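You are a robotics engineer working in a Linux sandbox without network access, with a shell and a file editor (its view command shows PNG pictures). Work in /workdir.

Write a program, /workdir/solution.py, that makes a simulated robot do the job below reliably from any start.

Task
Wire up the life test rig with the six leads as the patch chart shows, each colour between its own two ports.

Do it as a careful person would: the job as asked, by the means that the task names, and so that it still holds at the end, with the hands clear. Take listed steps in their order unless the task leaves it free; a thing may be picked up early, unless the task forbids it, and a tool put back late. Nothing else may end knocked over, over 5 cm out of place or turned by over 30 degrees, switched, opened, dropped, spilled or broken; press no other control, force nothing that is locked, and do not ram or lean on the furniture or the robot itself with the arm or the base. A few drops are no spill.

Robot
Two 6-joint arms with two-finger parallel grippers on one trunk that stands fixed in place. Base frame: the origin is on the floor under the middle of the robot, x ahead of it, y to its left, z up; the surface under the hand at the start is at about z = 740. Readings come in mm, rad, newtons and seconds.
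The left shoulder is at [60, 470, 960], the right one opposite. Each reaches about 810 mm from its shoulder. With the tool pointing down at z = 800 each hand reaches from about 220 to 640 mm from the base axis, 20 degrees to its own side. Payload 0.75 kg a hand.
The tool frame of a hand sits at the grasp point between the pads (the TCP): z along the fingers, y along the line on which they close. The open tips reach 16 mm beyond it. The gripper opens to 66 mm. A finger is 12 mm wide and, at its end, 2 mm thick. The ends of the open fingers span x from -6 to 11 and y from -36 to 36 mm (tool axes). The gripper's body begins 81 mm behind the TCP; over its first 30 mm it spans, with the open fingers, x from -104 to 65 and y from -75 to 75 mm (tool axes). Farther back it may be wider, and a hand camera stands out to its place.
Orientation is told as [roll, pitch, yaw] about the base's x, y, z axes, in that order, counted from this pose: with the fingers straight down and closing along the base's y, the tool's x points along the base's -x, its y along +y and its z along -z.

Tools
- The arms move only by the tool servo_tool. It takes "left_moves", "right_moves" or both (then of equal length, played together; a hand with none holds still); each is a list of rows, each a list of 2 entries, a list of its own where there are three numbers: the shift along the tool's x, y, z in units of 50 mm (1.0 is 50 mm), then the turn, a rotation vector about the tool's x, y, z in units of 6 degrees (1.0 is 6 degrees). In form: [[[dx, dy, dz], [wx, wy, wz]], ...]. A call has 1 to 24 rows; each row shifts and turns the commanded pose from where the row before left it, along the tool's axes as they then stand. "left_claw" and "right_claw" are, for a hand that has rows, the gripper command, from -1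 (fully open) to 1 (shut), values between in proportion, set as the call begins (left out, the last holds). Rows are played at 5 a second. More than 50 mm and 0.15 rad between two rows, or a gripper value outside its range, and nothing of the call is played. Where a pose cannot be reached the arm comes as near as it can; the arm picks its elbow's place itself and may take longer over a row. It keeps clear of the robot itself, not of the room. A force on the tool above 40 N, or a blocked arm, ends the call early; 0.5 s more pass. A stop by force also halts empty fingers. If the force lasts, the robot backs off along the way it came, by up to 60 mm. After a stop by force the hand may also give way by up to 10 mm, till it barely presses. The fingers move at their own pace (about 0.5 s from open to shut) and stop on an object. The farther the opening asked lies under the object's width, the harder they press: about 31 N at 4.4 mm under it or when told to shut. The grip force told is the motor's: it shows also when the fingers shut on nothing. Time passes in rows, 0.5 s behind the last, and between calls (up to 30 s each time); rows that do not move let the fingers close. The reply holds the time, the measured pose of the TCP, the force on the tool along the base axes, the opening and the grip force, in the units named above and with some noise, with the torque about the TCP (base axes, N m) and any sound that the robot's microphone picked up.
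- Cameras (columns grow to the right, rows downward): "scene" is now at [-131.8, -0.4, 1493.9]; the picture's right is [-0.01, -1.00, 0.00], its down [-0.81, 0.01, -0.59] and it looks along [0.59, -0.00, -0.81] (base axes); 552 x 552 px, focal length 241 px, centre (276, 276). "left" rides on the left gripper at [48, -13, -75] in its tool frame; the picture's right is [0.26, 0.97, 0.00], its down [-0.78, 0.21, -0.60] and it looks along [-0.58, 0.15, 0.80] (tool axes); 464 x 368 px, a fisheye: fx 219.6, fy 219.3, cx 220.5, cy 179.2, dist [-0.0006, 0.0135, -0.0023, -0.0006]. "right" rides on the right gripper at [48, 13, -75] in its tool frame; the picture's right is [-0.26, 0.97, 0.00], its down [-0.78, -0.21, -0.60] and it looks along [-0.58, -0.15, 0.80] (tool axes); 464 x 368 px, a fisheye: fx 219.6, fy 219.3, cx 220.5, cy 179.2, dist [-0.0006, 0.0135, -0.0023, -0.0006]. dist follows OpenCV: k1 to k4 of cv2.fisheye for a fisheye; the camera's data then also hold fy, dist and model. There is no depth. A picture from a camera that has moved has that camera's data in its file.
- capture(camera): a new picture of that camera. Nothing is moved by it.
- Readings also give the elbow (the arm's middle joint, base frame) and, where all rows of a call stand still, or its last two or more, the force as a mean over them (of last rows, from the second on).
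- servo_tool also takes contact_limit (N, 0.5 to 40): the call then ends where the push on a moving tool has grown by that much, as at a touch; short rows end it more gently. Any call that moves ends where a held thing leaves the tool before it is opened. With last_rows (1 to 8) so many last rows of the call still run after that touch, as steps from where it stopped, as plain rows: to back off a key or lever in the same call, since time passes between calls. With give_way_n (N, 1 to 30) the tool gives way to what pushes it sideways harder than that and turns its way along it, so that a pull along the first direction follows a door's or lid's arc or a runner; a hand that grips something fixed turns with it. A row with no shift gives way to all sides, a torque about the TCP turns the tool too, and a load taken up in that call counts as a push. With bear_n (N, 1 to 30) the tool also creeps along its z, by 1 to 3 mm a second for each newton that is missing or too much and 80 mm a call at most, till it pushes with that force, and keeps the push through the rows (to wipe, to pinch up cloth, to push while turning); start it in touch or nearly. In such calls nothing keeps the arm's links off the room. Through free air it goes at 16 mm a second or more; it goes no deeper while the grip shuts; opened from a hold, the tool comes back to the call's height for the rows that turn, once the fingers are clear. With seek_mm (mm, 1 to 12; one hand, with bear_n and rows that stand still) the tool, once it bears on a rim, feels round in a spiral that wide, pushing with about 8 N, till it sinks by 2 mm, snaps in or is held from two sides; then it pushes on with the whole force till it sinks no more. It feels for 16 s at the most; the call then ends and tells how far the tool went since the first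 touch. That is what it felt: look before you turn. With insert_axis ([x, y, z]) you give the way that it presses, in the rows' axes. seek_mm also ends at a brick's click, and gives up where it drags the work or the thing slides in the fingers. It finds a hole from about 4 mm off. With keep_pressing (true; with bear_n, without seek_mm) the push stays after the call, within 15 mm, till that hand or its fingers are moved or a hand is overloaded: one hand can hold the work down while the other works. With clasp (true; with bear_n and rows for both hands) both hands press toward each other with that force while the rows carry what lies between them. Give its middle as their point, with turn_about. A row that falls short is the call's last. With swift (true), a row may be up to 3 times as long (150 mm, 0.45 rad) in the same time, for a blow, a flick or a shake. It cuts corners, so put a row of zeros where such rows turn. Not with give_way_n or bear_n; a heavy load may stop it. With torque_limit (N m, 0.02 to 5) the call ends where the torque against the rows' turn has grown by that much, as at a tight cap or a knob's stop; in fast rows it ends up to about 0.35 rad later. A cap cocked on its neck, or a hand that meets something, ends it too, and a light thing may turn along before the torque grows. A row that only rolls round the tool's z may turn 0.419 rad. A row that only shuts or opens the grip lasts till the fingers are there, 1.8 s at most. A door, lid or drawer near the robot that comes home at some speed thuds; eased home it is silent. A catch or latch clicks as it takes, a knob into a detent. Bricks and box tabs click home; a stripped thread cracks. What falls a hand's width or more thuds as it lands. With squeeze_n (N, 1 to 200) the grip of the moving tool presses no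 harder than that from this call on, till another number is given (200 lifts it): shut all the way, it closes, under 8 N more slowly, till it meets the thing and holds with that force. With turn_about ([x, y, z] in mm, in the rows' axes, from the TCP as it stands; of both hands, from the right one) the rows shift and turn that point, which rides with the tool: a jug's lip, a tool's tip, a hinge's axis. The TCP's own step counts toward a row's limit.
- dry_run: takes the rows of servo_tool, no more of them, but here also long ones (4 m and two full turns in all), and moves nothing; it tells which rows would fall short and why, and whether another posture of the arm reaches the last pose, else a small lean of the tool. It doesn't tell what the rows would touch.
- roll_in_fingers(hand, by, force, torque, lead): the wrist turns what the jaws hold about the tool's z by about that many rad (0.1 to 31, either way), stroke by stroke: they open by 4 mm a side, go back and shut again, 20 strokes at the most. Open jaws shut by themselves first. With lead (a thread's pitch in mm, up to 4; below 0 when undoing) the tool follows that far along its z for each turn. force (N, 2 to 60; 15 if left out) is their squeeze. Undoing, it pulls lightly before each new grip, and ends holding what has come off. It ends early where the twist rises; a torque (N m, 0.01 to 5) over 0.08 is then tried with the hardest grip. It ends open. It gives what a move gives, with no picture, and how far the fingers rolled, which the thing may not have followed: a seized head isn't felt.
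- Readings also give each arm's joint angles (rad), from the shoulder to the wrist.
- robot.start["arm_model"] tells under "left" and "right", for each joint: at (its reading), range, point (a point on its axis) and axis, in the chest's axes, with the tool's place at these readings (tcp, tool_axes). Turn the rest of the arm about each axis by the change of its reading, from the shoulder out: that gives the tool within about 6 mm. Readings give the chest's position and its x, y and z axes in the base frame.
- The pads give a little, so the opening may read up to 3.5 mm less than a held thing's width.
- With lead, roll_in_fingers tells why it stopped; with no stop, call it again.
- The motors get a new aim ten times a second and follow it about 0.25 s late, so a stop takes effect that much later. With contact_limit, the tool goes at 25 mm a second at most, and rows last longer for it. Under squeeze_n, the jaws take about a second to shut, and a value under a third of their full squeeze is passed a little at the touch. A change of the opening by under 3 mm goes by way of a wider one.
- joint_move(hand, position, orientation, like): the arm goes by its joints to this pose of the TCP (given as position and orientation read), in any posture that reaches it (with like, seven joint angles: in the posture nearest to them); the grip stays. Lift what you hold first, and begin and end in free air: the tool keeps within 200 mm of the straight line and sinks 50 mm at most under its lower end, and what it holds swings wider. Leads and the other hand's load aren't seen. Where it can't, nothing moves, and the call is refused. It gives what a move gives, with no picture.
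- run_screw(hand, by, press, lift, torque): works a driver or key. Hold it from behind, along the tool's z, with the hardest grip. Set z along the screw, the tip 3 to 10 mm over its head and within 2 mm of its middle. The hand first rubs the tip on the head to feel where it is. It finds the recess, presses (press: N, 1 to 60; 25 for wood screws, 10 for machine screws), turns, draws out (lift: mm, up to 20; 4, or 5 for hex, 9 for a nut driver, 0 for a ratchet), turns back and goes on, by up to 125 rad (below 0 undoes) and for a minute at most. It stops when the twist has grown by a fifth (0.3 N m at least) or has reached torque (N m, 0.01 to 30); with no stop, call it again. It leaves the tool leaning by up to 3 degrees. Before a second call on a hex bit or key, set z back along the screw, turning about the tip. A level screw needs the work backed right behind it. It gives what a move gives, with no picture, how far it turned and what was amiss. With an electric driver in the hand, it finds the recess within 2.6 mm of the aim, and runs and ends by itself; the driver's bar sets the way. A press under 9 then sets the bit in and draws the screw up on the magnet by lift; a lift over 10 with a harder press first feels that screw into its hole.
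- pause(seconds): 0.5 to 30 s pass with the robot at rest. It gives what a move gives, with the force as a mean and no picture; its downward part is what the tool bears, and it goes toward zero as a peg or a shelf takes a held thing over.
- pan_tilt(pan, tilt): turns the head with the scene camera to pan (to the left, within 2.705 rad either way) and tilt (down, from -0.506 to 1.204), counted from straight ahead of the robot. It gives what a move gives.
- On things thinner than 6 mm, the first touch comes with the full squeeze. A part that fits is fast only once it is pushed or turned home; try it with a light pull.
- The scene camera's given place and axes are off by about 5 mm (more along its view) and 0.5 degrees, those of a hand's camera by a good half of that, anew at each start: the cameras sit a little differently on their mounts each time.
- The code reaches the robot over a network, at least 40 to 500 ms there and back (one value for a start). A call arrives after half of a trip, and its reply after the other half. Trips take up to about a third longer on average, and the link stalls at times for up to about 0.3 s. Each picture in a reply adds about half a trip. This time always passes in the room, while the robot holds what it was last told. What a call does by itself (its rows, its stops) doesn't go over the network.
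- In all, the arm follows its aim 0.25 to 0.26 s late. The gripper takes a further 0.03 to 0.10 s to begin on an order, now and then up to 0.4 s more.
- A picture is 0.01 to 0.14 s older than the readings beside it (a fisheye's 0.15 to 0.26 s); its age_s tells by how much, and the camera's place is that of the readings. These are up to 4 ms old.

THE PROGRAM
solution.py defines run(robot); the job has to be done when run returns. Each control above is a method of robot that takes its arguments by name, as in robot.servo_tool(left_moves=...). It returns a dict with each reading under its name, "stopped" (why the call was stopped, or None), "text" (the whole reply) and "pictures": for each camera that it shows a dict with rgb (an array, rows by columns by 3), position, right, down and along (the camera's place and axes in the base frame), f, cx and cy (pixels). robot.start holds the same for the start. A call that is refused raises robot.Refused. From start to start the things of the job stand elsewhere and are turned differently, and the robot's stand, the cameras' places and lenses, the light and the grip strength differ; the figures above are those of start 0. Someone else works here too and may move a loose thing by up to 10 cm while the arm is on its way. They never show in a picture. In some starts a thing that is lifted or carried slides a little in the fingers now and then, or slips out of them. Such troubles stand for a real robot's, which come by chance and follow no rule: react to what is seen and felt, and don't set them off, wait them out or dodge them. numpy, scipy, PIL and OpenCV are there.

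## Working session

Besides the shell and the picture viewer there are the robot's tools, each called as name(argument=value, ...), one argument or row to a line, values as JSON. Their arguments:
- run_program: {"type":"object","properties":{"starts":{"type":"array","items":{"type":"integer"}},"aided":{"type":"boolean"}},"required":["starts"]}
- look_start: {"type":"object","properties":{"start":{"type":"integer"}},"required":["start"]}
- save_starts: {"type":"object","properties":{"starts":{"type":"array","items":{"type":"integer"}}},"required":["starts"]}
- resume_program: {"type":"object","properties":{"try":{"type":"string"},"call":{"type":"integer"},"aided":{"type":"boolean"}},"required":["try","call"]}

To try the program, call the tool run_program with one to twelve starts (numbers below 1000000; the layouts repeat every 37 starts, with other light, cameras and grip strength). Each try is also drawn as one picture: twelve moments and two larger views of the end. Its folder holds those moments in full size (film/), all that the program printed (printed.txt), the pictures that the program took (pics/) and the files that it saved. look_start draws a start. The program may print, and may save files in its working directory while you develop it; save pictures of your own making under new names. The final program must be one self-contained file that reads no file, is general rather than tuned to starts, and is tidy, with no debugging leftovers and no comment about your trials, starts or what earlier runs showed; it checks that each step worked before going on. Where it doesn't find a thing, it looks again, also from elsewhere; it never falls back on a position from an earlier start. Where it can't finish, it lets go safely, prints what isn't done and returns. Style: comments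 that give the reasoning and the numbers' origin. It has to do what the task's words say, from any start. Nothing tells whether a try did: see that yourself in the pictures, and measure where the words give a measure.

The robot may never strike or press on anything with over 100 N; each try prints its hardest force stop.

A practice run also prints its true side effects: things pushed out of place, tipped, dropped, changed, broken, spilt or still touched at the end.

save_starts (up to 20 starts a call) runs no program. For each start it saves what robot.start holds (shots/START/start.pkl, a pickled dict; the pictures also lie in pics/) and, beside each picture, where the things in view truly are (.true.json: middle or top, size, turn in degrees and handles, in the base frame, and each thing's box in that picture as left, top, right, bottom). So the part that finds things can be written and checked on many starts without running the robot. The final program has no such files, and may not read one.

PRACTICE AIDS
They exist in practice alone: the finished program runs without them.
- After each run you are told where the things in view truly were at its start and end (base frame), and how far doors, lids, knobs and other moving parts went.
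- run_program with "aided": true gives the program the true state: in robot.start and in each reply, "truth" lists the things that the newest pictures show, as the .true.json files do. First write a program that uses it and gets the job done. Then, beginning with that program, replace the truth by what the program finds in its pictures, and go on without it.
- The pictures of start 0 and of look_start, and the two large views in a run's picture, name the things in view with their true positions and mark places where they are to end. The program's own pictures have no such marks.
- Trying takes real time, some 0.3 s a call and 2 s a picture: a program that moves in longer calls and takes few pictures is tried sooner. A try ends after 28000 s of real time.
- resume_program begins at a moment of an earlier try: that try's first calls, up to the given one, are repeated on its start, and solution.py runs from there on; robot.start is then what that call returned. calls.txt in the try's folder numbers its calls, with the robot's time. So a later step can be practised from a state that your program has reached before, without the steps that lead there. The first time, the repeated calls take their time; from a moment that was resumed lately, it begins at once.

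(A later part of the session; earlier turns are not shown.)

```bash
cd /workdir && cat src/j_insert.py && cat x_res.py
```

```text
# ---------------------------------------------------------------------------
# Plugging in. A port takes the pin from about 1.5 mm off, and a joint that is
# asked for a small step sticks and then slips by more than that. So turn and
# elbow are set above the panel, and the shoulder alone brings the pin down.
# ---------------------------------------------------------------------------
SHOULDER = np.eye(6)[1]
ABOVE = 12.0  # height of the pin for looking and lining up; the arm's height scatters by 3 mm
BESIDE = 11.0  # from a port's middle to the plain panel: its ring has a radius of 7 mm
# How far the shoulder's aim lies above that of a descent, for it to stand and to rise.
STANDING, RISING = 0.018, 0.04


class PinGuess:
    """How far the pin may truly be from where it seems, ahead of the camera and to its left. The camera sees
    the panel at 23 degrees, so that a pixel is 1.3 mm ahead and 0.5 mm across. Each miss narrows that down."""

    def __init__(self, ray):
        self.axes, self.offsets = rot_z(bearing(ray)), level_grid((0, 0), (6, 4), 0, 0.25)
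        self.odds = (1 + np.sum((self.offsets[..., :2] / [2.4, 1.6]) ** 2, -1)) ** -3

    def best(self):
        # The port's mouth and the scatter of a descent together spread a try over about 1 mm.
        return self.axes @ self.offsets.reshape(-1, 3)[ndimage.gaussian_filter(self.odds, 4, mode="constant").argmax()]

    def missed(self, seeming):
        """Take in that the pin stood on the panel when it seemed to be this far from the port."""
        apart = norm((seeming @ self.axes + self.offsets)[..., :2], axis=-1)
        self.odds *= 1 - 0.85 * np.exp(-(apart / 1.4) ** 4)


class Insertion:
    """The way of a held plug into a socket. `goal` is the socket's place as this arm's readings count."""

    def __init__(self, cell, arm, socket, grip):
        self.cell, self.arm, self.socket, self.grip, self.goal = cell, arm, socket, grip, socket.place
        self.posture = self.choose_posture()
        self.lead = LEAD[1].copy()  # aim less reading: after a stroke, and for the shoulder after a descent
        # While the shoulder goes down, the elbow slips inward and the turn follows the roll of the forearm.
        self.drift = rot_z(bearing(self.goal - arm.shoulder)) @ [-0.9, 0.6 + 0.5 * np.sign(self.posture[3]), 0]
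        self.eye = None  # the camera's place in the latest picture
        self.idle = LEAD[1].copy()  # aim less reading at which the lowered pin would just not press
        self.snaps = cell.link.snaps

    def choose_posture(self):
        posture = upright_posture(self.cell.bench, self.arm, self.socket, self.grip)
        if posture is None or not LEAN - 0.4 < self.grip.lean < LEAN + 0.14:
            raise Trouble("the plug sits askew in the fingers")
        return posture

    def tip(self, q=None):
        return self.arm.point(self.grip.tip, q)

    def depth(self):
        return (self.goal - self.tip())[2]

    def snapped(self):
        return self.cell.link.snaps > self.snaps

    def swung(self, q, height):
        """These joint angles with the shoulder turned so that the pin is this high above the panel."""
        tip = self.tip(q)
        return q + SHOULDER * (tip[2] - self.goal[2] - height) / norm((tip - self.arm.shoulder)[:2])

    def over(self, place, height):
        """Joint angles with the plug upright over a place on the panel."""
        return self.swung(self.arm.bring(self.posture, self.grip.tip, place, self.grip.upright, -UP, (1, 1, 1, 0.3, 1, 1)), height)

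    def beside(self):
        """The places on the panel to either side of the port, as far as the hand has room there."""
        across = BESIDE * self.arm.pose(self.posture)[1][:, 1]
        places = [self.goal + across * self.arm.sign, self.goal - across * self.arm.sign]
        rooms = [min(self.cell.bench.clearance(self.arm, *self.arm.pose(self.over(place, 0)), 14), 6) for place in places]
        return [place for room, place in sorted(zip(rooms, places), key=lambda pair: -pair[0]) if room > 0 or room == max(rooms)]

    def play(self, way, **options):
        stopped = self.arm.play(way, **options)
        if self.arm.reading("opening") < 8:
            raise Trouble("the plug slipped out of the fingers")
        return stopped

    def approach(self, via=()):
        self.cell.travel(self.arm, self.over(self.beside()[0], ABOVE + 3), via=via)
        self.lead[1] = self.idle[1] = np.clip(self.arm.lead[1, 1], -0.016, 0.0)
        self.snaps = self.cell.link.snaps
        self.sight()
        self.measure((5, 1.5), 0.3, 20)
        self.straighten()

    def sight(self):
        """Take a picture and place the port by the print round it. The plug is in the same picture, so that the
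        arm's own errors drop out."""
        tag(self.socket.colour, self.grip)
        view, box = self.arm.look(), self.socket.box
        for boxes, shift, turn in ((self.cell.bench.boxes, 2, 0.015), ([box], 3, 0.03), (self.cell.bench.boxes, 4, 0.04)):
            true, found = locate(view, boxes, shift, turn, box) or (None, [])
            if sum(match[0] is box for match in found) >= 2:
                break
        else:
            # With most of the print hidden, a few clear marks near the port will do.
            found = [match for match in match_marks(view, [box], 14) if match[3] > 0.75]
            true = found and view.moved(view_change(view, found, 2, 0.012))
            note("  few marks", len(found))
        goal = view.position + view.axes @ true.axes.T @ (self.socket.place - true.position) if true else None
        if goal is None or norm(goal - self.socket.place) > 9:
            note("  unseen", goal)
            self.cell.jolted = True
            raise Trouble("the panel is not where it was")
        self.goal, self.eye = goal, view.position
        self.grip.take(view, *self.arm.pose())

    def measure(self, *freedom):  # DEV
        contrast = self.grip.measure(*freedom)  # DEV
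        note("sight goal", self.goal - self.socket.place, "tip", self.grip.tip, self.grip.lean - LEAN, contrast, "off", self.off(self.tip()))  # DEV

    def off(self, p):  # DEV
        return (p - self.goal) @ rot_z(bearing(self.arm.pose()[1][:, 2]))  # DEV

    def straighten(self):
        """Set the plug upright if it has turned out to lean by more than the port forgives."""
        if norm(self.arm.pose()[1] @ self.grip.upright + UP) > 0.09:
            note("  straighten")
            self.posture = self.choose_posture()
            self.arm.move(self.swung(self.arm.q, ABOVE + 3), self.over(self.tip() * [1, 1, 0] + self.goal[2] * UP, ABOVE + 3), step=10)
            self.sight()

    def feel(self):
        """Set the pin on the panel beside the port. A picture tells the direction to its tip but hardly the
        distance; now the tip is where that line meets the panel. Gives False if it stands on something else."""
        grip = self.grip
        for place in self.beside():
            self.line_up(place, 2.5)
            self.lower(5)
            if self.depth() > 2.5:
                self.lower(4)
            self.sight()
            self.measure((3, 1), 0.15, 20)
            farther = norm(self.tip() - self.eye) * self.depth() / (self.tip() - self.eye)[2]
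            note("FEEL", farther)
            # A cable under the pin makes it seem 10 mm farther.
            if -13 < farther < 6:
                grip.tip += farther * unit(grip.tip - grip.view.position)
                self.measure((1, 0.6), 0.12, 0)
                grip.tip += (grip.tip - grip.view.position) * self.depth() / (self.tip() - self.eye)[2]
                self.straighten()
                return True
        return False

    def line_up(self, target, tolerance=0.7):
        """Set turn and elbow so that the shoulder will swing the pin on to a place on the panel.

        A stroke that is run again ends within about 0.7 mm of the same place, so it is repeated
        with its end corrected by a part of what it missed.
        """
        arm, back, target = self.arm, np.array([-0.014, 0, -0.026, 0, 0, 0]), target - self.drift
        for k in range(7):
            miss = self.tip(self.swung(arm.q, 0)) - target
            note("  miss", self.off(miss + self.goal)[:2], -self.depth())
            if norm(miss[:2]) < tolerance + 0.15 * k and self.depth() < -3:
                return
            want = self.swung(arm.bring(arm.q, self.grip.tip, target), ABOVE - 2)
            if k:
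                self.lead[[0, 2]] = np.clip(self.lead + 0.65 * (want - arm.q), LEAD[1] - 0.02, LEAD[1] + 0.02)[[0, 2]]
            aim = np.r_[(want + self.lead)[:3] - STANDING * SHOULDER[:3], arm.aim[3:]]
            first = aim + SHOULDER * np.interp(want[1] - arm.q[1], (-0.006, -0.003, 0.008, 0.012), (STANDING - RISING, 0, 0, STANDING))
            # The pin leaves the panel before it moves along it.
            lift = [arm.aim + SHOULDER * (first - arm.aim)] if self.depth() > -3 else []
            if self.play(lift + [first + back] * 2 + [aim + back * t for t in (0.55, 0.3, 0.1, 0)]):
                self.cell.jolted = True
                raise Trouble("the hand met something")
        if norm((self.tip(self.swung(arm.q, 0)) - target)[:2]) > 4:
            raise Trouble("something holds the hand off the port")

    def lower(self, force):
        """Bring the pin down by the shoulder alone, till it presses with about this force. If it comes to rest
        above the panel, friction may hold back more than was thought; that is borne out if it then goes on."""
        arm, lead, steps = self.arm, self.idle[1], (0.45, 0.65, 0.8, 0.9, 1)
        self.idle = np.where(SHOULDER, lead, arm.aim - arm.q)
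        for _ in range(3):
            before = self.depth()
            goal = arm.pushing(self.swung(arm.q, min(-before, 0)), self.grip.tip, -force * UP)[1] + lead
            self.play([arm.aim + SHOULDER * (goal - arm.aim[1]) * t for t in steps])
            note("  entry", self.off(self.tip()), lead * 1000)
            if self.depth() < before + 0.7:
                break
            self.idle[1] = lead
            if self.depth() > -0.8:
                break
            lead, steps = min((arm.aim - arm.q)[1], lead + 0.012, 0.02), (0.7, 1)

    def push(self, drift):
        """Push, harder step by step, till the plug snaps in (at about 9 N) or sinks no more.

        A plug pivots in the fingers, and jams in the port once it leans. So the hand is held over the port:
        where it entered, but for the share `drift` of its offset, which is put down to the plug's lean.
        """
        arm, trim, force = self.arm, 0.0, 6.0
        forward = unit(arm.pose()[1][:, 2] * [1, 1, 0])
        entry = (self.tip() - self.goal) @ forward
        for _ in range(8):
            before, q, snapped = self.depth(), arm.q, self.snapped()
            # Till the port has caught the pin, steering would only slide it over the panel.
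            if before > 1.5:
                miss = entry * np.interp(before, (3, 7), (1, 1 - drift)) - (self.tip() - self.goal) @ forward
                trim = np.clip(trim + 0.6 * miss, -2.5, 2.5)
                q = arm.bring(q, self.grip.tip, self.tip() - 3 * UP + (miss + trim) * forward, self.grip.upright, -UP, np.ones(6))
            aim = arm.pushing(q, self.grip.tip, -force * UP) + self.idle - [0, 0, 0.004, 0, 0, 0]
            stopped = self.play(list(np.linspace(arm.aim, aim, 3)[1:]))
            note("  push", force, self.off(self.tip()), stopped or "")
            if snapped or stopped or not -2 < self.depth() < PIN + 4:
                return
            if self.snapped():
                force = max(force + 2, 11)
            # The rim's funnel may still guide a pin that has sunk into it; the plain panel does not.
            elif self.depth() < before + 0.8 and force >= (6 if self.depth() < 0.4 else 12 if self.depth() < 3 else 15):
                return
            else:
                force = min(force + 3, 15)

    def ease(self):
        """Stop pressing, and hold the plug so lightly for a moment that the port sets it straight."""
        self.play([self.arm.rest()] * 2)
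        try:
            self.play([self.arm.aim] * 4, opening=0, squeeze_n=1.5)
        finally:
            self.arm.play([self.arm.aim] * 2, opening=0, squeeze_n=200)
        note("  eased", self.off(self.tip()))

    def pull(self):
        """Draw the pin straight out. Gives False if the plug holds against a light pull."""
        arm = self.arm
        self.play([arm.rest()] * 2)
        # An aim 26 mm above the soft arm pulls with 10 to 15 N.
        for _ in range(3):
            if self.depth() > -4:
                above = np.r_[self.tip()[:2], self.goal[2] + ABOVE]
                arm.move(arm.bring(arm.q, self.grip.tip, above, self.grip.upright, -UP, np.ones(6)), step=6)
                note("  pull", self.off(self.tip()))
        return self.depth() < 8

    def sweep(self):
        """Wipe cables off the port with the pin: to either side, then away from the arm. Each stroke
        passes 5 mm beside the hole, and ends where the plug's body clears what it has pushed."""
        arm, outward = self.arm, unit((self.goal - self.arm.shoulder) * [1, 1, 0])
        for turn in (np.pi / 2, -np.pi / 2, 0):
            way, beside = rot_z(turn) @ outward, -5 * (outward if turn else np.cross(UP, outward))
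            self.line_up(self.goal + beside - 6 * way, 1.5)
            self.lower(2)
            if self.depth() < 2:
                stroke = [arm.bring(arm.q, self.grip.tip, self.tip() + length * way) for length in range(4, 27, 4)]
                self.play([arm.aim + q - arm.q for q in stroke if self.cell.bench.clearance(arm, *arm.pose(q), 12) > 0] or [arm.aim])
                note("  swept", self.off(self.tip()))
            arm.move(self.swung(arm.q, ABOVE))

    def standing(self):
        """How far the plug's body stands above the panel, given that its pin is in the port."""
        self.sight()
        self.measure((5, 1), 0.09, 20)
        ray = self.tip() - self.eye
        return PIN + self.eye[2] + ray[2] * norm((self.goal - self.eye)[:2]) / norm(ray[:2]) - self.goal[2]

    def peck(self, guess):
        """Try the likeliest place for the port. Gives how deep the pin went."""
        self.line_up(self.goal - guess.best())
        self.lower(3)
        entry = self.tip() - self.goal
        self.push(0.4)
        for _ in range(2):
            if not self.snapped() and 5 < self.depth() < PIN + 4:
                self.ease()
                self.push(0.0)
        note("PECK", 0, self.snapped(), self.depth(), "seen", entry @ guess.axes, guess.best() @ guess.axes, 0)
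        if -2 < self.depth() < 3:
            guess.missed(entry)
        return self.depth()

    def run(self):
        guess, sweeps, trust = PinGuess(self.tip() - self.eye), 0, 0
        for _ in range(8):
            if not trust and not self.feel():
                depth = -np.inf
            else:
                depth, trust = self.peck(guess), (trust or 3) - 1
            if self.snapped():
                return self.release()
            if -2 < depth < 3:
                continue
            # Neither on the panel nor home: the plug has shifted in the fingers, or a cable is in the way.
            if not self.pull():
                standing = self.standing()
                note("FAST", standing)
                if standing < 2.5:
                    return self.release()
                self.ease()
                self.pull()
                break
            if not -2 < depth < 7.5:
                if sweeps == 2 or depth > PIN + 4:
                    break
                self.sweep()
                sweeps += 1
            trust = 0
            self.sight()
            self.measure((5, 1), 0.3, 29)
            self.straighten()
        self.arm.move(self.swung(self.arm.q, ABOVE))
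        raise Trouble("the plug does not go in")

    def release(self):
        """Let go of the seated plug. The fingers leave along themselves, so that they slide out from under the cable."""
        arm = self.arm
        self.socket.filled, self.cell.held = True, None
        arm.play([arm.rest()] * 2, opening=22)
        tcp, axes = arm.pose()
        arm.move(arm.bring(arm.q, np.zeros(3), tcp - 40 * axes[:, 2] + 15 * UP), step=15)
from dev import *
import dev
def setup(job,force):
    cell=job.cell; arm=cell.arms[1]; link=cell.link; cell.parked={cell.arms[0]}
    socket=[s for s in job.bench.sockets if s.box.name=='counter' and s.name=='1'][0]
    grip=Grip((25.3,-0.62,27.8),LEAN-0.06); ins=Insertion(cell,arm,socket,grip); cell.held=Grasp(arm)
    ins.goal=socket.place+[-0.59,1.65,-0.56]; ins.idle=np.r_[0.003,-0.007,0.002,0.006,0.006,0.006]; ins.lead[1]=-0.007
    arm.aim=arm.pushing(arm.q,grip.tip,-force*UP)+ins.idle
    def truth(w=''):
        r=link.call('capture',camera='right')
        t=[t for t in r['truth'] if t['name']=='white plug' and t['centre'][2]>790]
        note('TRUTH',w,[(x['centre'],x['yaw'],x['tilt']) for x in t],'off',ins.off(ins.tip()))
    return cell,arm,link,ins,truth
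def pulltest(arm,ins,truth,forces=(3,6,9,12,15,20,25,30)):
    arm.play([arm.rest()]*2); truth('rest')
    for F in forces:
        aim=arm.pushing(arm.q,ins.grip.tip,F*UP)+arm.rest()-arm.q-SHOULDER*0.018
        st=arm.play(list(np.linspace(arm.aim,aim,3)[1:])); truth(F)
        if ins.depth()<2 or st: break
def e1(job):
    cell,arm,link,ins,truth=setup(job,17)
    truth('start')
    pulltest(arm,ins,truth)
    for k in range(2):
        ins.snaps=link.snaps
        ins.arm.move(ins.swung(arm.q,ABOVE)); ins.sight(); ins.measure((5,1),0.3,29); ins.straighten(); ins.feel()
        guess=PinGuess(ins.tip()-ins.eye)
        for _ in range(3):
            if ins.peck(guess)>3: break
        truth('pecked')
        pulltest(arm,ins,truth)
def e2(job):
    cell,arm,link,ins,truth=setup(job,17)
    ins.ease(); truth('eased')
    ins.snaps=link.snaps; ins.push(0.0); truth('pushed')
    ins.ease(); truth('eased')
    pulltest(arm,ins,truth,(3,6,9,12,15))
    if ins.depth()>5:
        arm.play([arm.rest()]*2); arm.play([arm.aim]*2,opening=22); truth('open'); link.call('pause',seconds=3); truth('later')
        return
    for k in range(2):
        ins.snaps=link.snaps
        ins.arm.move(ins.swung(arm.q,ABOVE)); ins.sight(); ins.measure((5,1),0.3,29); ins.straighten(); ins.feel()
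        guess=PinGuess(ins.tip()-ins.eye)
        for _ in range(3):
            if ins.peck(guess)>3: break
        truth('pecked')
        ins.ease(); truth('eased')
        pulltest(arm,ins,truth,(3,6,9,12,15))
        if ins.depth()>5: break
def variant():
    v=int(open('/workdir/variant.txt').read()); open('/workdir/variant.txt','w').write(str(v+1)); note('VARIANT',v); return v
def again(ins):
    ins.snaps=ins.cell.link.snaps; ins.push(0.0); note('AGAIN snapped',ins.snapped(),ins.depth())
def leave(arm,link,ins,truth):
    arm.play([arm.rest()]*2); arm.play([arm.aim],opening=22); truth('open')
    tcp,axes=arm.pose(); arm.move(arm.bring(arm.q,np.zeros(3),tcp-40*axes[:,2]+15*UP),step=15); truth('left')
def e3(job):
    cell,arm,link,ins,truth=setup(job,17); v=variant()
    if v==0:
        ins.ease(); again(ins); ins.ease(); again(ins); leave(arm,link,ins,truth)
    if v==1:
        ins.ease(); again(ins); ins.ease()
        for F in (6,9,12,15,18):
            for k in range(2):
                aim=arm.pushing(arm.q,ins.grip.tip,F*UP)+arm.rest()-arm.q-SHOULDER*0.018
                arm.play(list(np.linspace(arm.aim,aim,3)[1:])); note('pull',F,ins.off(ins.tip()))
            if ins.depth()<5: break
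            ins.ease(); again(ins); ins.ease()
        leave(arm,link,ins,truth)
    if v==2:
        arm.play([arm.rest()]*2); again(ins); leave(arm,link,ins,truth)
def wiggle(arm,ins,F,r):
    q=arm.q.copy(); base=arm.rest()-q-SHOULDER*0.018; way=[]
    for a in np.arange(1,17)*np.pi/4:
        p=arm.bring(q,ins.grip.tip,ins.tip(q)+r*heading(a)*(a<12),ins.grip.upright,-UP,np.ones(6))
        way.append(arm.pushing(p,ins.grip.tip,F*UP)+base)
    st=arm.play(way); note('wiggle',F,r,ins.off(ins.tip()),st or '')
def e4(job):
    cell,arm,link,ins,truth=setup(job,17); v=variant()
    ins.play([arm.rest()]*2); note('standing',ins.standing())
    for F,r in ((6,3),(9,5),(12,5),(15,7),(20,7)):
        wiggle(arm,ins,F,r)
        if ins.depth()<3: break
        note('standing',ins.standing())
    if ins.depth()>3: return
    arm.move(ins.swung(arm.q,ABOVE)); ins.sight(); ins.measure((5,1),0.3,29); ins.straighten()
    outward=unit((ins.goal-arm.shoulder)*[1,1,0])
    for turn in (0,-np.pi/2,np.pi/2,np.pi):
        way=rot_z(turn)@outward; side=np.cross(UP,way)
        ins.line_up(ins.goal+5*side-4*way,1.5); ins.lower(2)
        q=arm.q; stroke=[arm.bring(q,ins.grip.tip,ins.tip()+l*way) for l in range(5,46,5)]
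        stroke=[arm.aim+x-q for x in itertools.takewhile(lambda x:cell.bench.clearance(arm,*arm.pose(x),12)>0,stroke)]
        a=arm.aim; ins.play(stroke or [a]); note('swept',len(stroke),ins.off(ins.tip())); arm.look()
        ins.play(stroke[::-2]+[a]); ins.sight()
    ins.measure((5,1),0.3,29); ins.straighten(); ins.feel(); ins.snaps=link.snaps
    guess=PinGuess(ins.tip()-ins.eye)
    for _ in range(3):
        if ins.peck(guess)>3: break
    ins.play([arm.rest()]*2); note('standing',ins.standing())
    leave(arm,link,ins,truth); cell.held=None; cell.head_view()
```

```bash
cd /workdir && cat src/k_job.py
```

```text
# ---------------------------------------------------------------------------
# The job. A lead is lifted whole by one plug, so that it comes free of the
# others, and let down where its second plug will be easy to take. Its rear
# port is served first and each box by the arm on its side: then no hand has to
# reach under or over a cable that is already in.
# ---------------------------------------------------------------------------
CABLE = 400.0
LEAD_LENGTH = 480.0  # from the middle of one plug to the tip of the other
STRAIGHT = 150.0  # so much cable is laid straight behind a plug, which it would turn otherwise
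TETHER = 270.0  # how far from a seated plug its twin is carried or laid, so that the cable stays slack
WIDTH = 490.0  # so far to either side of the rig's middle the leads lie; other people's things lie beyond
# Heights of a shaking hand, row by row: down, a rest, and up as fast as swift rows go (150 mm each).
JERK = (40, -80, -190, -300, -300, -300, -160, -20, 120, 170)
TILTS = np.radians([10, -10, 25, -25, 37, -37])  # for grasps that only carry a plug


class Job:
    def __init__(self, cell):
        self.cell, self.bench, self.arms = cell, cell.bench, cell.arms
        self.ground = None  # the bench as the head camera last saw it
        self.shunned = []  # places at which a plug could not be taken
        self.tried = []  # places at which the present lead has been laid
        self.middle = np.mean([box.pose[1] for box in self.bench.boxes])

    def sockets(self, colour, filled):
        return [s for s in self.bench.sockets if s.colour == colour and s.filled == filled]

    def room(self, places):
        return np.min([box.distance(places) for box in self.bench.boxes], axis=0)

    def shunning(self, places, more=()):
        return sum(norm(places - place, axis=-1) < 25 for place in [*self.shunned, *more])

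    def whole(self, view):
        """All of the bench that the arms reach, in a picture of the head camera."""
        return Ground(view, (450, 30), (260, 600), self.bench.solids)

    def floor(self):
        """A grid of the places on the bench where leads may be put."""
        near, far = self.cell.front + 40, self.bench.chart[0] - 40
        return level_grid(((near + far) / 2, self.middle), ((far - near) / 2, WIDTH - 70), TABLE + THICK / 2, 20.0)

    def on_floor(self, values, places):
        """Values given on that grid, at any places; beyond it they rise by 10 for each mm."""
        cells = (self.floor()[0, 0, :2] - places[..., :2]) / 20
        within = np.clip(cells, 0, np.subtract(values.shape, 1))
        return ndimage.map_coordinates(values, np.moveaxis(within, -1, 0), order=1) + 200 * norm(cells - within, axis=-1)

    # ---- which port, by which arm ----

    def course(self, colour):
        """The lead's empty sockets in the order in which they are served, each with its arm: the one on
        the side of the lead's rear box (of the narrower, if it has two), wherever that reaches."""
        front, *rear = sorted(self.bench.boxes, key=lambda box: box.pose[0])
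        home = min((s.box for s in self.bench.sockets if s.colour == colour), key=lambda box: (box is front, box.size[1]))
        arms = self.arms if home.pose[1] == max(box.pose[1] for box in rear) else self.arms[::-1]
        course = []
        for socket in sorted(self.sockets(colour, False), key=lambda s: (s.box is front, norm(s.place - arms[0].shoulder))):
            able = [arm for arm in arms if upright_posture(self.bench, arm, socket) is not None]
            if not able:
                raise Trouble("no arm reaches the port")
            course.append((socket, able[0]))
        return course

    def order(self):
        """The leads from the middle of the rear row outward, so that each hand works away from its finished cables."""
        rear = sorted(self.bench.boxes, key=lambda box: box.pose[0])[1:]
        middle = np.mean([box.pose[1] for box in rear])
        ends = {}
        for socket in self.bench.sockets:
            ends.setdefault(socket.colour, []).extend([socket.place[1] - middle] * (socket.box in rear))
        return sorted(ends, key=lambda colour: (len(ends[colour]) < 2, sum(ends[colour]) > 0, abs(sum(ends[colour]))))

    # ---- finding a plug ----

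    def credit(self, plug):
        """How surely a match is a plug. A lone plug scores over 0.8 from close by and one in a heap over 0.6,
        but other people's parts score up to 0.7."""
        return plug.score - 0.2 * (abs(plug.place[1] - self.middle) > WIDTH) - (self.room(plug.place) < 0)

    def inspect(self, colour, place, arms):
        """The plugs of a colour round a place, as a hand sees them from close by, and that ground."""
        for pitch, arm in itertools.product((10, -5, -20, -35), arms):
            q = self.cell.vantage(arm, place, 215, (pitch,), (0, 30, -30))
            if q is not None:
                self.cell.travel(arm, q, opening=66)
                tag("inspect")
                ground = Ground(arm.look(), place, (85, 85), self.bench.solids + [Fingers(arm)])
                plugs = ground.plugs(colour)
                note("inspect", arm.side, place, [(p.place[:2], p.angle, p.score) for p in plugs])
                return [plug for plug in plugs if self.credit(plug) > 0.6], ground
        return [], None

    def search(self, colour, hint):
        """Give the plugs of a colour, one close look after another."""
        if hint and not self.cell.jolted:
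            yield self.inspect(colour, *hint)
        self.ground = self.whole(self.cell.overview())
        candidates, tried = [plug for plug in self.ground.plugs(colour) if self.credit(plug) > 0], []
        note("scene", colour, [(p.place[:2], p.angle, p.score) for p in candidates[:5]])
        for candidate in sorted(candidates, key=lambda plug: 0.05 * self.shunning(plug.place) - self.credit(plug)):
            near = all(norm(candidate.place - s.place) < CABLE for s in self.sockets(colour, True))
            if near and len(tried) < 4 and all(norm(candidate.place - place) > 50 for place in tried):
                tried.append(candidate.place)
                yield self.inspect(colour, candidate.place, sorted(self.arms, key=lambda arm: norm(arm.shoulder - candidate.place)))

    # ---- planning ----

    def givers(self, plug):
        """The grasps in which a plug can be lifted at all, with a cost for leaning and for having little to spare."""
        pose = [plug.place], [plug.angle]
        for skews in ((0,), (0.35, -0.35), (0.7, -0.7)):
            grasps = [Grasp(*way) for way in itertools.product(self.arms, (0, np.pi), TILTS, skews)]
            grasps = [grasp for grasp in grasps if grasp.possible(self.bench, *pose, SPARE / 3, 0)[0]]
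            if grasps:
                break
        return {grasp: 40 * abs(grasp.tilt) + 250 * (not grasp.possible(self.bench, *pose)[0]) for grasp in grasps}

    def poses(self):
        """All ways for a plug to lie on the bench: a grid of places and angles."""
        grid, angles = self.floor(), np.arange(-np.pi, np.pi, np.pi / 12)
        return np.repeat(grid[:, :, None], len(angles), 2), np.broadcast_to(angles, (*grid.shape[:2], len(angles)))

    def chances(self, grasps, places, turns, wanted, caution=1.5):
        """How likely one of these grasps will take a plug that is meant to lie so, for the `wanted` ones. When
        a plug is let go, the cable shifts it by some 6 mm and turns it by a third of a radian."""
        fits, wanted = np.zeros(turns.shape, bool), ndimage.maximum_filter(wanted, (3, 3, 7), mode=("nearest", "nearest", "wrap"))
        for grasp in grasps:
            untried = wanted & ~fits
            fits[untried] = grasp.possible(self.bench, places[untried], turns[untried], SPARE / 2, 4)
        return ndimage.gaussian_filter(fits * 1.0, np.multiply((0.45, 0.45, 1.2), caution), mode=("nearest", "nearest", "wrap"))

    def staging(self, plug, givers, taker):
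        """Where to lay a plug so that the taker can bring it to a port, or at least can lift it if it could not
        so far. Gives the cost, the grasp for carrying it there and the plug as it is to lie (infinite, None, None if there is no way)."""
        best = np.inf, None, None
        if not givers:
            return best
        places, turns = self.poses()
        tips = places + (BODY / 2 + PIN) * heading(turns)
        room = np.minimum(self.room(places), self.room(tips))
        free = (room > 18) & (tips[..., 0] > self.cell.front + 25)
        free &= np.any([norm(places - arm.shoulder, axis=-1) < 750 for arm in {grasp.arm for grasp in givers}], axis=0)
        cost = (2 * np.maximum(55 - room, 0) + 0.1 * norm(places - plug.place, axis=-1)
                + 900 * self.ground.clutter(places, 20, plug.colour) + 300 * self.shunning(places, self.tried))
        # A cable that is plugged in turns its other plug about half way back to pointing away from the port.
        anchors, aims = self.sockets(plug.colour, True), turns
        for anchor in anchors:
            apart, astray = norm(places - anchor.place, axis=-1), wrap(turns - bearing(places - anchor.place))
            free &= apart < CABLE - 60
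            cost += 400 * astray ** 2 + 4 * np.maximum(apart - TETHER - 20, 0)
            aims = turns + np.clip(astray, -0.6, 0.6)
        chances = self.chances([Grasp(taker)], places, turns, free)
        if all(grasp.arm is not taker for grasp in givers):
            lifts = [Grasp(taker, turn, tilt) for tilt in TILTS for turn in (0, np.pi)]
            chances = np.maximum(chances, 0.65 * self.chances(lifts, places, turns, free, 1))
        free &= chances > 0.05
        places, turns, cost = places[free], aims[free], (cost + 700 * (1 - chances))[free]
        trails = {arm: self.trails(plug.colour, arm, plug.place, places, turns)[0] for arm in {grasp.arm for grasp in givers} if not anchors}
        for grasp, awkward in givers.items():
            q, reached = grasp.arm.joints_for(*grasp.closed().pose(places, turns))
            if anchors:
                # Spinning the wrist twists the cable.
                total = cost + 6 * (q[:, 5] - (grasp.arm.q if self.cell.held else grasp.joints(plug, 0))[5]) ** 2
            else:
                total = cost + trails[grasp.arm]
            total = np.where(reached, total + awkward, np.inf)
            worth = np.argsort(total)[:min(600, np.sum(total < best[0]))]
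            fits = worth[grasp.closed().possible(self.bench, places[worth], turns[worth], room=8)]
            if len(fits):
                best = total[fits[0]], grasp, Plug(plug.colour, places[fits[0]], turns[fits[0]], 1.0)
        note("staging", best[0])
        return best

    def landing_costs(self, colour, arm, start):
        """For each place of the floor, how bad it is for letting down the second plug of a lead that hangs over `start`."""
        places = self.floor()
        reach = norm((places - arm.shoulder)[..., :2], axis=-1)
        # It swings and lands up to 4 cm off, and on its way it must not catch on a box.
        passing = np.min([self.room(start + (places - start) * t) for t in np.linspace(0.2, 1, 9)], axis=0)
        return (0.15 * np.maximum(75 - self.room(places), 0) ** 2 + 4 * np.maximum(self.cell.front + 75 - places[..., 0], 0)
                + 900 * self.ground.clutter(places, 25, colour) + 2 * np.maximum(-passing, 0) + 5 * np.maximum(reach - 610, 0))

    def landing_for_port(self, colour, arm, start, socket, taker):
        """Where the second plug is best left while the first goes into a socket, for the taker to fetch it."""
        places, turns = self.poses()
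        out = (places[:, :, 0] - socket.place) * [1, 1, 0]
        outward = np.abs(wrap(turns - bearing(out)[..., None])) <= np.pi / 24
        cost = 700 * (1 - (self.chances([Grasp(taker)], places, turns, outward) * outward).max(-1))
        # From the hand over the port, the cable reaches 280 mm along the bench.
        cost += 9 * np.maximum(norm(out, axis=-1) - 280, 0) + 1.5 * np.maximum(250 - norm(out, axis=-1), 0)
        # The cable is to run neither under the hand nor over another box.
        back = bearing(-arm.pose(upright_posture(self.bench, arm, socket))[1][:, 2])
        cost += 200 * np.maximum(0.9 - np.abs(wrap(bearing(out) - back)), 0)
        for t in (0.4, 0.6, 0.8):
            cost += 25 * sum(box.distance(socket.place + t * out) < 0 for box in self.bench.boxes if box is not socket.box)
        # It touches down a little farther out, and is drawn straight from there.
        costs, touches = self.landing_costs(colour, arm, start), places[:, :, 0] + 45 * unit(out)
        best = np.unravel_index((cost + (costs + self.on_floor(costs, touches)) / 2).argmin(), cost.shape)
        return places[best][0], touches[best]

    def trails(self, colour, arm, start, places, turns):
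        """For plugs that are to lie so, the cost of the best way to lay out the cable, and where the second plug
        then lands. All of the cable is laid out, since slack curls into loops; it may bend once."""
        bends, short = np.array(list(itertools.product(np.arange(-1.6, 1.61, 0.2), (0, 40, 80)))).T
        bend = (places - STRAIGHT * heading(turns))[:, None]
        ends = bend - (LEAD_LENGTH + 10 - STRAIGHT - short)[:, None] * heading(turns[:, None] + bends)
        cost = self.on_floor(self.landing_costs(colour, arm, start), ends) + 50 * bends ** 2 + 0.03 * short ** 2
        floor = self.floor()
        under = 50 * np.clip(1 - self.room(floor) / 15, 0, 4) + 150 * self.ground.clutter(floor, 12, colour)
        for points in [bend + t * (places[:, None] - bend) for t in (0.3, 0.6)] + [bend + t * (ends - bend) for t in np.arange(0, 1, 0.2)]:
            # A cable may lie nearer to the bench's edge than a plug.
            cost += self.on_floor(under, points + np.clip(floor[-1, 0, 0] - points[..., :1], 0, 25) * [1, 0, 0])
        return cost.min(1), ends[np.arange(len(ends)), cost.argmin(1)]

    def plan(self, plugs, ground, taker):
        """Choose a plug and a grasp. Gives them with the plug as it is to be laid first, or with None to go straight on."""
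        options = []
        for plug in plugs:
            beside = plug.place + corners((-12, -4, 4), (-13, -9, 0, 9, 13), (0,)) @ rot_z(plug.angle).T
            cost = 3 * (1 - self.credit(plug)) + 5 * ground.clutter(beside, 2, plug.colour).mean() + 0.8 * self.shunning(plug.place)
            direct = Grasp(taker).possible(self.bench, [plug.place], [plug.angle], SPARE / 2, 4)[0]
            # If it cannot be laid for the taker, the other arm may lay it better for itself first.
            options += [(cost, plug, None)] * bool(direct) + [(cost + (1.5 if arm is taker else 6), plug, arm) for arm in self.arms]
        least, best = np.inf, None
        for _, plug, arm in sorted(options, key=lambda option: option[0]):
            # Beyond a cost of 1000 the cable would not come to lie on free ground.
            if least < 1000 or best and self.tried and arm not in (None, taker):
< truncated lines 229-242 >
...gle)[0])[2] < 10.5:
            # The farther the arm reaches, the softer it is and the deeper it has to aim.
            arm.move(grasp.joints(plug, -2 - norm((plug.place - arm.shoulder)[:2]) / 120), step=5)
        arm.play([arm.rest()])
        miss = arm.pose()[0] - grasp.pose(plug.place, plug.angle)[0]
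        note("touch", miss @ rot_z(plug.angle))
        return miss[2]

    @staticmethod
    def neighbours(ground, plug):
        """How far from a plug's left and right side the next plug begins, and whether anything at all lies within the jaws."""
        across, gaps, crowded = np.arange(8, 28.0), [], False
        for side in (1, -1):
            beside = plug.place + corners((-14, -8, -2, 4), side * across, (0,)) @ rot_z(plug.angle).T
            taken = ground.clutter(beside, 0.8).reshape(4, -1)
            # What is 7 mm wide is no cable.
            wide = np.lib.stride_tricks.sliding_window_view(np.sort(taken, axis=0)[-2] > 0.5, 7).all(1)
            gaps.append(across[wide.argmax()] - THICK / 2 if wide.any() else np.inf)
            crowded |= taken[:, 2:7].max() > 0.5
        return np.array(gaps), crowded

    def reach_down(self, grasp, plug, earlier):
        """Set the fingertips down on either side of a plug, each in the middle of the room that it has there;
        where a finger hides that room, the gaps seen `earlier` count. Gives the plug as last seen, the
        fingertips' height, and whether something else lies between them."""
        arm, doubted = grasp.arm, self.shunning(plug.place) > 1
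        # The fingers come down to about 1.7 mm sideways, and a narrow gap may take several tries.
        dithers = [0, 1.5, -1.5, 0.5]
        for _ in range(6):
            self.cell.travel(arm, grasp.joints(plug, HOVER), opening=grasp.jaws)
            tag("hover")
            ground = Ground(arm.look(), plug.place, (22, 22), self.bench.solids + [Fingers(arm)])
            seen = [match for match in ground.plugs(plug.colour) if match.score > 0.52]
            note("hover", [(((p.place - plug.place) @ rot_z(plug.angle))[:2], wrap(p.angle - plug.angle), p.score) for p in seen])
            # Glare can hide a plug from so close; if it was found here twice, the fingers will tell.
            if not seen and not doubted:
                raise Trouble("the plug is gone")
            before, plug = plug, min(seen or [plug], key=lambda other: norm(other.place - plug.place))
            if not grasp.possible(self.bench, [plug.place], [plug.angle], 0, -3)[0]:
                raise Trouble("the plug lies otherwise than it seemed")
            if norm(plug.place - before.place) > 12 or abs(wrap(plug.angle - before.angle)) > 0.25:
                earlier = np.inf
                continue
            gaps, crowded = self.neighbours(ground, plug)
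            left, right = np.clip(np.where(np.isinf(gaps), earlier, gaps) / 2 - 0.7, 0.3, (JAWS - THICK) / 2)
            note("gaps", gaps, earlier, crowded)
            aim = plug.shifted(0, (left - right) / 2 + dithers.pop(0))
            height = self.touch_down(grasp, aim, grasp.jaws if grasp.skew else THICK + left + right)
            # The bench's height is known to 3 mm; a cable is 4 mm thick, and another plug 13.
            if height < 8.5:
                return plug, height, crowded
            arm.move(grasp.joints(aim, HOVER), step=15)
            if not dithers:
                break
        raise Trouble("the fingers do not get down beside the plug")

    def pick(self, grasp, plug, ground):
        """Take a plug that was seen on this ground. Gives the grip, or None if it will do for carrying only."""
        arm = grasp.arm
        self.shunned.append(plug.place)
        plug, height, crowded = self.reach_down(grasp, plug, self.neighbours(ground, plug)[0])
        arm.play([arm.aim], opening=0)
        # The pads give by 1 mm on a plug. On its edge it is 4 mm wider, and so it is with a cable beside
        # it; that is left lying if the fingers close higher up.
        wide = arm.reading("opening") >= 14
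        if wide and crowded:
            arm.play([arm.aim], opening=grasp.jaws)
            arm.move(grasp.joints(plug, 14), step=15)
            arm.move(grasp.joints(plug, height + 5), step=5)
            arm.play([arm.aim], opening=0)
        width, grip = arm.reading("opening"), grasp.grip(plug, *arm.pose(), wide)
        if not 10 < width < 18.5:
            arm.play([arm.aim], opening=grasp.jaws)
            arm.move(grasp.joints(plug, HOVER), step=15)
            raise Trouble(f"the fingers closed to {width} mm, not on a plug")
        self.shunned.pop()
        self.cell.held = grasp.closed()
        if not grasp.for_plugging or height > 5 or wide and crowded:
            return None
        self.cell.travel(arm, grasp.joints(plug, HOVER))
        tag("grip", grip)
        first = grip.tip.copy()  # DEV
        grip.take(arm.look(), *arm.pose())
        grip.on_edge = arm.reading("opening") >= 14
        contrast = grip.measure((5, 3.5), 0.45, 14)
        note("grip", first, grip.tip, grip.lean - LEAN, contrast, width)
        return grip

    def hang(self, place, goal):
        """Hold the lead up so that its second plug hangs 6 cm over a place. The cable keeps some of every bend
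        and twist, so the tail points down as far as it can without a turn on the way to the joint angles `goal`.
        Gives the bench as the head camera then sees it."""
        grasp = self.cell.held
        arm, out = grasp.arm, unit((place - grasp.arm.shoulder) * [1, 1, 0])
        *angles, astray = np.array(list(itertools.product(bearing(out) + np.arange(-1.5, 1.6, 0.3), np.pi - np.arange(0.5, 1.6, 0.2),
                                                          np.arange(-3, 3.1, 0.25), (-120, -80, -40, 0, 40, 80)))).T
        axes = Rotation.from_euler("ZYZ", np.transpose(angles)).as_matrix()
        tail = -axes @ grasp.axes[0]
        level, rise = tail * [1, 1, 0], 1 + tail[:, 2:]
        # The stiff cable bows out from the tail, the wider and the longer the more that points up.
        tcp = place * [1, 1, 0] + astray[:, None] * out - 35 * rise * unit(level) - 15 * level + (TABLE + LEAD_LENGTH + 55 - 45 * rise) * UP
        q, reached = arm.joints_for(tcp, axes, SPARE / 2)
        reached &= (norm((tcp - HAND * axes[..., 2] - arm.shoulder)[:, :2], axis=1) > 130) & (q[:, 4] > 0.5)
        twist = np.arccos(np.clip(axes[..., 1] @ arm.pose(goal)[1][:, 1], -1, 1))
        cost = np.arccos(np.clip(-tail[:, 2], -1, 1)) ** 2 + 3 * twist ** 2 + 0.15 * np.sum((q - goal) ** 2, 1) + (astray / 25) ** 2
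        if not reached.any():
            raise Trouble("the lead cannot be lifted here")
        best = np.where(reached, cost, np.inf).argmin()
        note("hang", q[best], "tail", tail[best], "twist", twist[best], astray[best])
        self.cell.travel(arm, q[best])
        tag("hang")
        return self.whole(self.cell.head_picture())

    def burdened(self, colour, before, after):
        """Whether another lead has come along with the hanging one, from one picture to the next."""
        below = np.linspace(TABLE * UP, (TABLE + 250) * UP, 8) + self.cell.held.arm.pose()[0] * [1, 1, 0]
        near = norm(after.grid[:, :, None] - after.view.on_level(after.view.pixels(below), TABLE), axis=-1).min(-1) < 130
        # The hand itself is black.
        others = {s.colour for s in self.bench.sockets if not s.filled} - {colour, "black"}
        new = [after.evidence[other] - 1.5 * cv2.dilate(before.evidence[other], np.ones((7, 7))) for other in others]
        area = max([np.sum(near & (image > 0.3)) for image in new], default=0) * after.step ** 2
        note("RIDER" if area > 400 else "rider", area)
        # A lead covers 2500 mm^2 or more of the picture; moving shadows and glints make up to 250.
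        return area > 400

    def shake(self, goal):
        """Leads that lay woven wind round each other when one is lifted. Over an open place, let them sink on
        to the bench and jerk the held one up: each jerk strips the other some way down. Gives the last picture."""
        arm, floor = self.cell.held.arm, self.floor()
        room = np.min([self.room(floor), floor[..., 0] - self.cell.front, WIDTH + 50 - np.abs(floor[..., 1] - self.middle)], axis=0)
        cost = 0.3 * np.abs(norm((floor - arm.shoulder)[..., :2], axis=-1) - 380) - np.minimum(room, 170)
        self.hang(floor.reshape(-1, 3)[cost.argmin()], goal)
        tcp = arm.pose()[0]
        way = [arm.passing(arm.q, tcp + height * UP) for height in JERK]
        way = [arm.aim + q - arm.q for q in way if q is not None]
        if way and self.cell.room(arm, way, 16) > 20:
            arm.play(way * 6 + way[-1:] * 3, swift=True)
        tag("shaken")
        return self.whole(self.cell.head_picture())

    def paying_out(self, colour, start, landing, end, goal):
        """Lift the whole lead where it lies and carry it over a landing place. Gives the way on to above
        `end`, along which the second plug touches down and the cable is laid out."""
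        way, last = unit((end - landing) * [1, 1, 0]), norm((end - landing)[:2])
        before = self.hang(start, goal)
        for left in reversed(range(6)):
            after = self.hang(landing - 25 * way, goal)
            if not left or not self.burdened(colour, before, after):
                break
            before = self.shake(goal)
        tcp = self.cell.held.arm.pose()[0]
        bow, taut = (tcp - landing + 25 * way) * [1, 1, 0], tcp[2] - TABLE - 70
        lengths = np.linspace(25, last, 4)[:, None]
        heights = np.minimum(np.sqrt(np.maximum(taut ** 2 - lengths ** 2, 0)) - 25, LEAD_LENGTH + 80 - lengths)
        return list(landing + lengths * way + bow * (1 - lengths / last) + UP * np.maximum(heights, CRUISE - TABLE))

    def overhead(self, anchor, end, beyond=0.0):
        """Places on an arch over the lead's seated plug. Carried along it, the cable is lifted clear and
        cannot catch on the other plugs. By going `beyond` the end, its slack falls away from the arm."""
        arm = self.cell.held.arm
        aside = np.cross(UP, unit((end - anchor.place) * [1, 1, 0]))
        places = np.linspace(arm.pose()[0], end + beyond * aside * np.sign(aside @ (end - arm.shoulder)), 6)[1:] * [1, 1, 0]
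        if self.room(places).min() > 20:
            return []
        heights = np.sqrt(np.maximum(TETHER ** 2 - norm((places - anchor.place)[:, :2], axis=1) ** 2, 0))
        return list(places + UP * np.maximum(anchor.place[2] + BODY + heights, CRUISE)[:, None])

    def lay(self, laid):
        grasp = self.cell.held
        arm, anchors, start = grasp.arm, self.sockets(laid.colour, True), grasp.arm.pose()[0]
        self.tried.append(laid.place)
        if anchors:
            via = self.overhead(anchors[0], laid.place)[:-1]
        else:
            landing = self.trails(laid.colour, arm, start, laid.place[None], np.array([laid.angle]))[1][0]
            note("land at", landing)
            via = self.paying_out(laid.colour, start, landing, laid.shifted(-STRAIGHT, 0).place, grasp.joints(laid, HOVER))
        # Coming in along the pin draws the cable straight, so that it does not turn the plug afterwards.
        behind = laid.shifted(-45, 0)
        first = behind if grasp.possible(self.bench, [behind.place], [behind.angle], room=12)[0] else laid
        self.cell.travel(arm, grasp.joints(first, HOVER), via=via)
        self.touch_down(grasp, laid)
        arm.play([arm.aim], opening=JAWS)
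        self.cell.held = None
        arm.move(grasp.joints(laid, HOVER), step=15)
        tag("laid")  # DEV
        self.cell.link.capture("scene")  # DEV

    def lay_ready(self, colour, taker):
        """Lay the held plug where the taker can grip it afresh. Gives where to look for it."""
        grasp = self.cell.held
        laid = self.staging(Plug(colour, grasp.arm.pose()[0], 0.0, 1.0), {grasp: 0}, taker)[2]
        if not laid:
            raise Trouble("no room to lay the plug")
        note("lay", laid.place[:2], laid.angle)
        self.lay(laid)
        return laid.place, [taker, grasp.arm]

    def let_go(self, colour):
        """Free the hand after trouble. Gives where to look for the plug, if it was laid down in good order."""
        for _ in range(2):
            if self.cell.held and self.cell.held.arm.reading("opening") > 8:
                try:
                    return self.lay_ready(colour, self.cell.held.arm)
                except Trouble as trouble:
                    note("TROUBLE laying", trouble)
        if self.cell.held:
            arm, self.cell.held = self.cell.held.arm, None
            arm.play([arm.rest()], opening=JAWS)
        return None

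    # ---- the whole ----

    def advance(self, colour, hint):
        """Plug in one plug of a lead, or lay it ready. Gives where to look next, if that is known."""
        for plugs, ground in self.search(colour, hint):
            (socket, taker), *later = self.course(colour)
            plan = self.plan(plugs, ground, taker)
            if plan:
                break
        else:
            raise Trouble("no plug to be had")
        plug, grasp, laid = plan
        note("plan", str(socket), grasp.arm.side, plug.place[:2], plug.angle, grasp.tilt, grasp.skew, laid and (laid.place[:2], laid.angle, taker.side))
        grip = self.pick(grasp, plug, ground)
        if laid:
            self.lay(laid)
            return laid.place, [taker, grasp.arm]
        if not grip:
            return self.lay_ready(colour, taker)
        insertion = Insertion(self.cell, taker, socket, grip)
        note("insert", insertion.posture)
        if later:
            place, landing = self.landing_for_port(colour, taker, plug.place, socket, later[0][1])
            note("land at", landing, place)
            via, hint = self.paying_out(colour, plug.place, landing, socket.place, insertion.posture), (place, [later[0][1], taker])
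        else:
            via, hint = self.overhead(self.sockets(colour, True)[0], socket.place, 55), None
        insertion.approach(via)
        insertion.run()
        return hint

    def wire(self, colour):
        hint, troubles = None, 0
        self.shunned, self.tried = [], []
        for _ in range(12):
            if not self.sockets(colour, False) or troubles > 4:
                return
            note("==", colour)
            try:
                hint = self.advance(colour, hint)
            except Trouble as trouble:
                note("TROUBLE", trouble)
                troubles += 1
                hint = self.let_go(colour)

    def work(self):
        """Wire all leads. One that gives trouble waits till the others are out of its way."""
        for _ in range(3):
            for colour in self.order():
                self.wire(colour)
            with contextlib.suppress(Trouble):
                self.cell.overview()
                if all(socket.filled for socket in self.bench.sockets):
                    return
```

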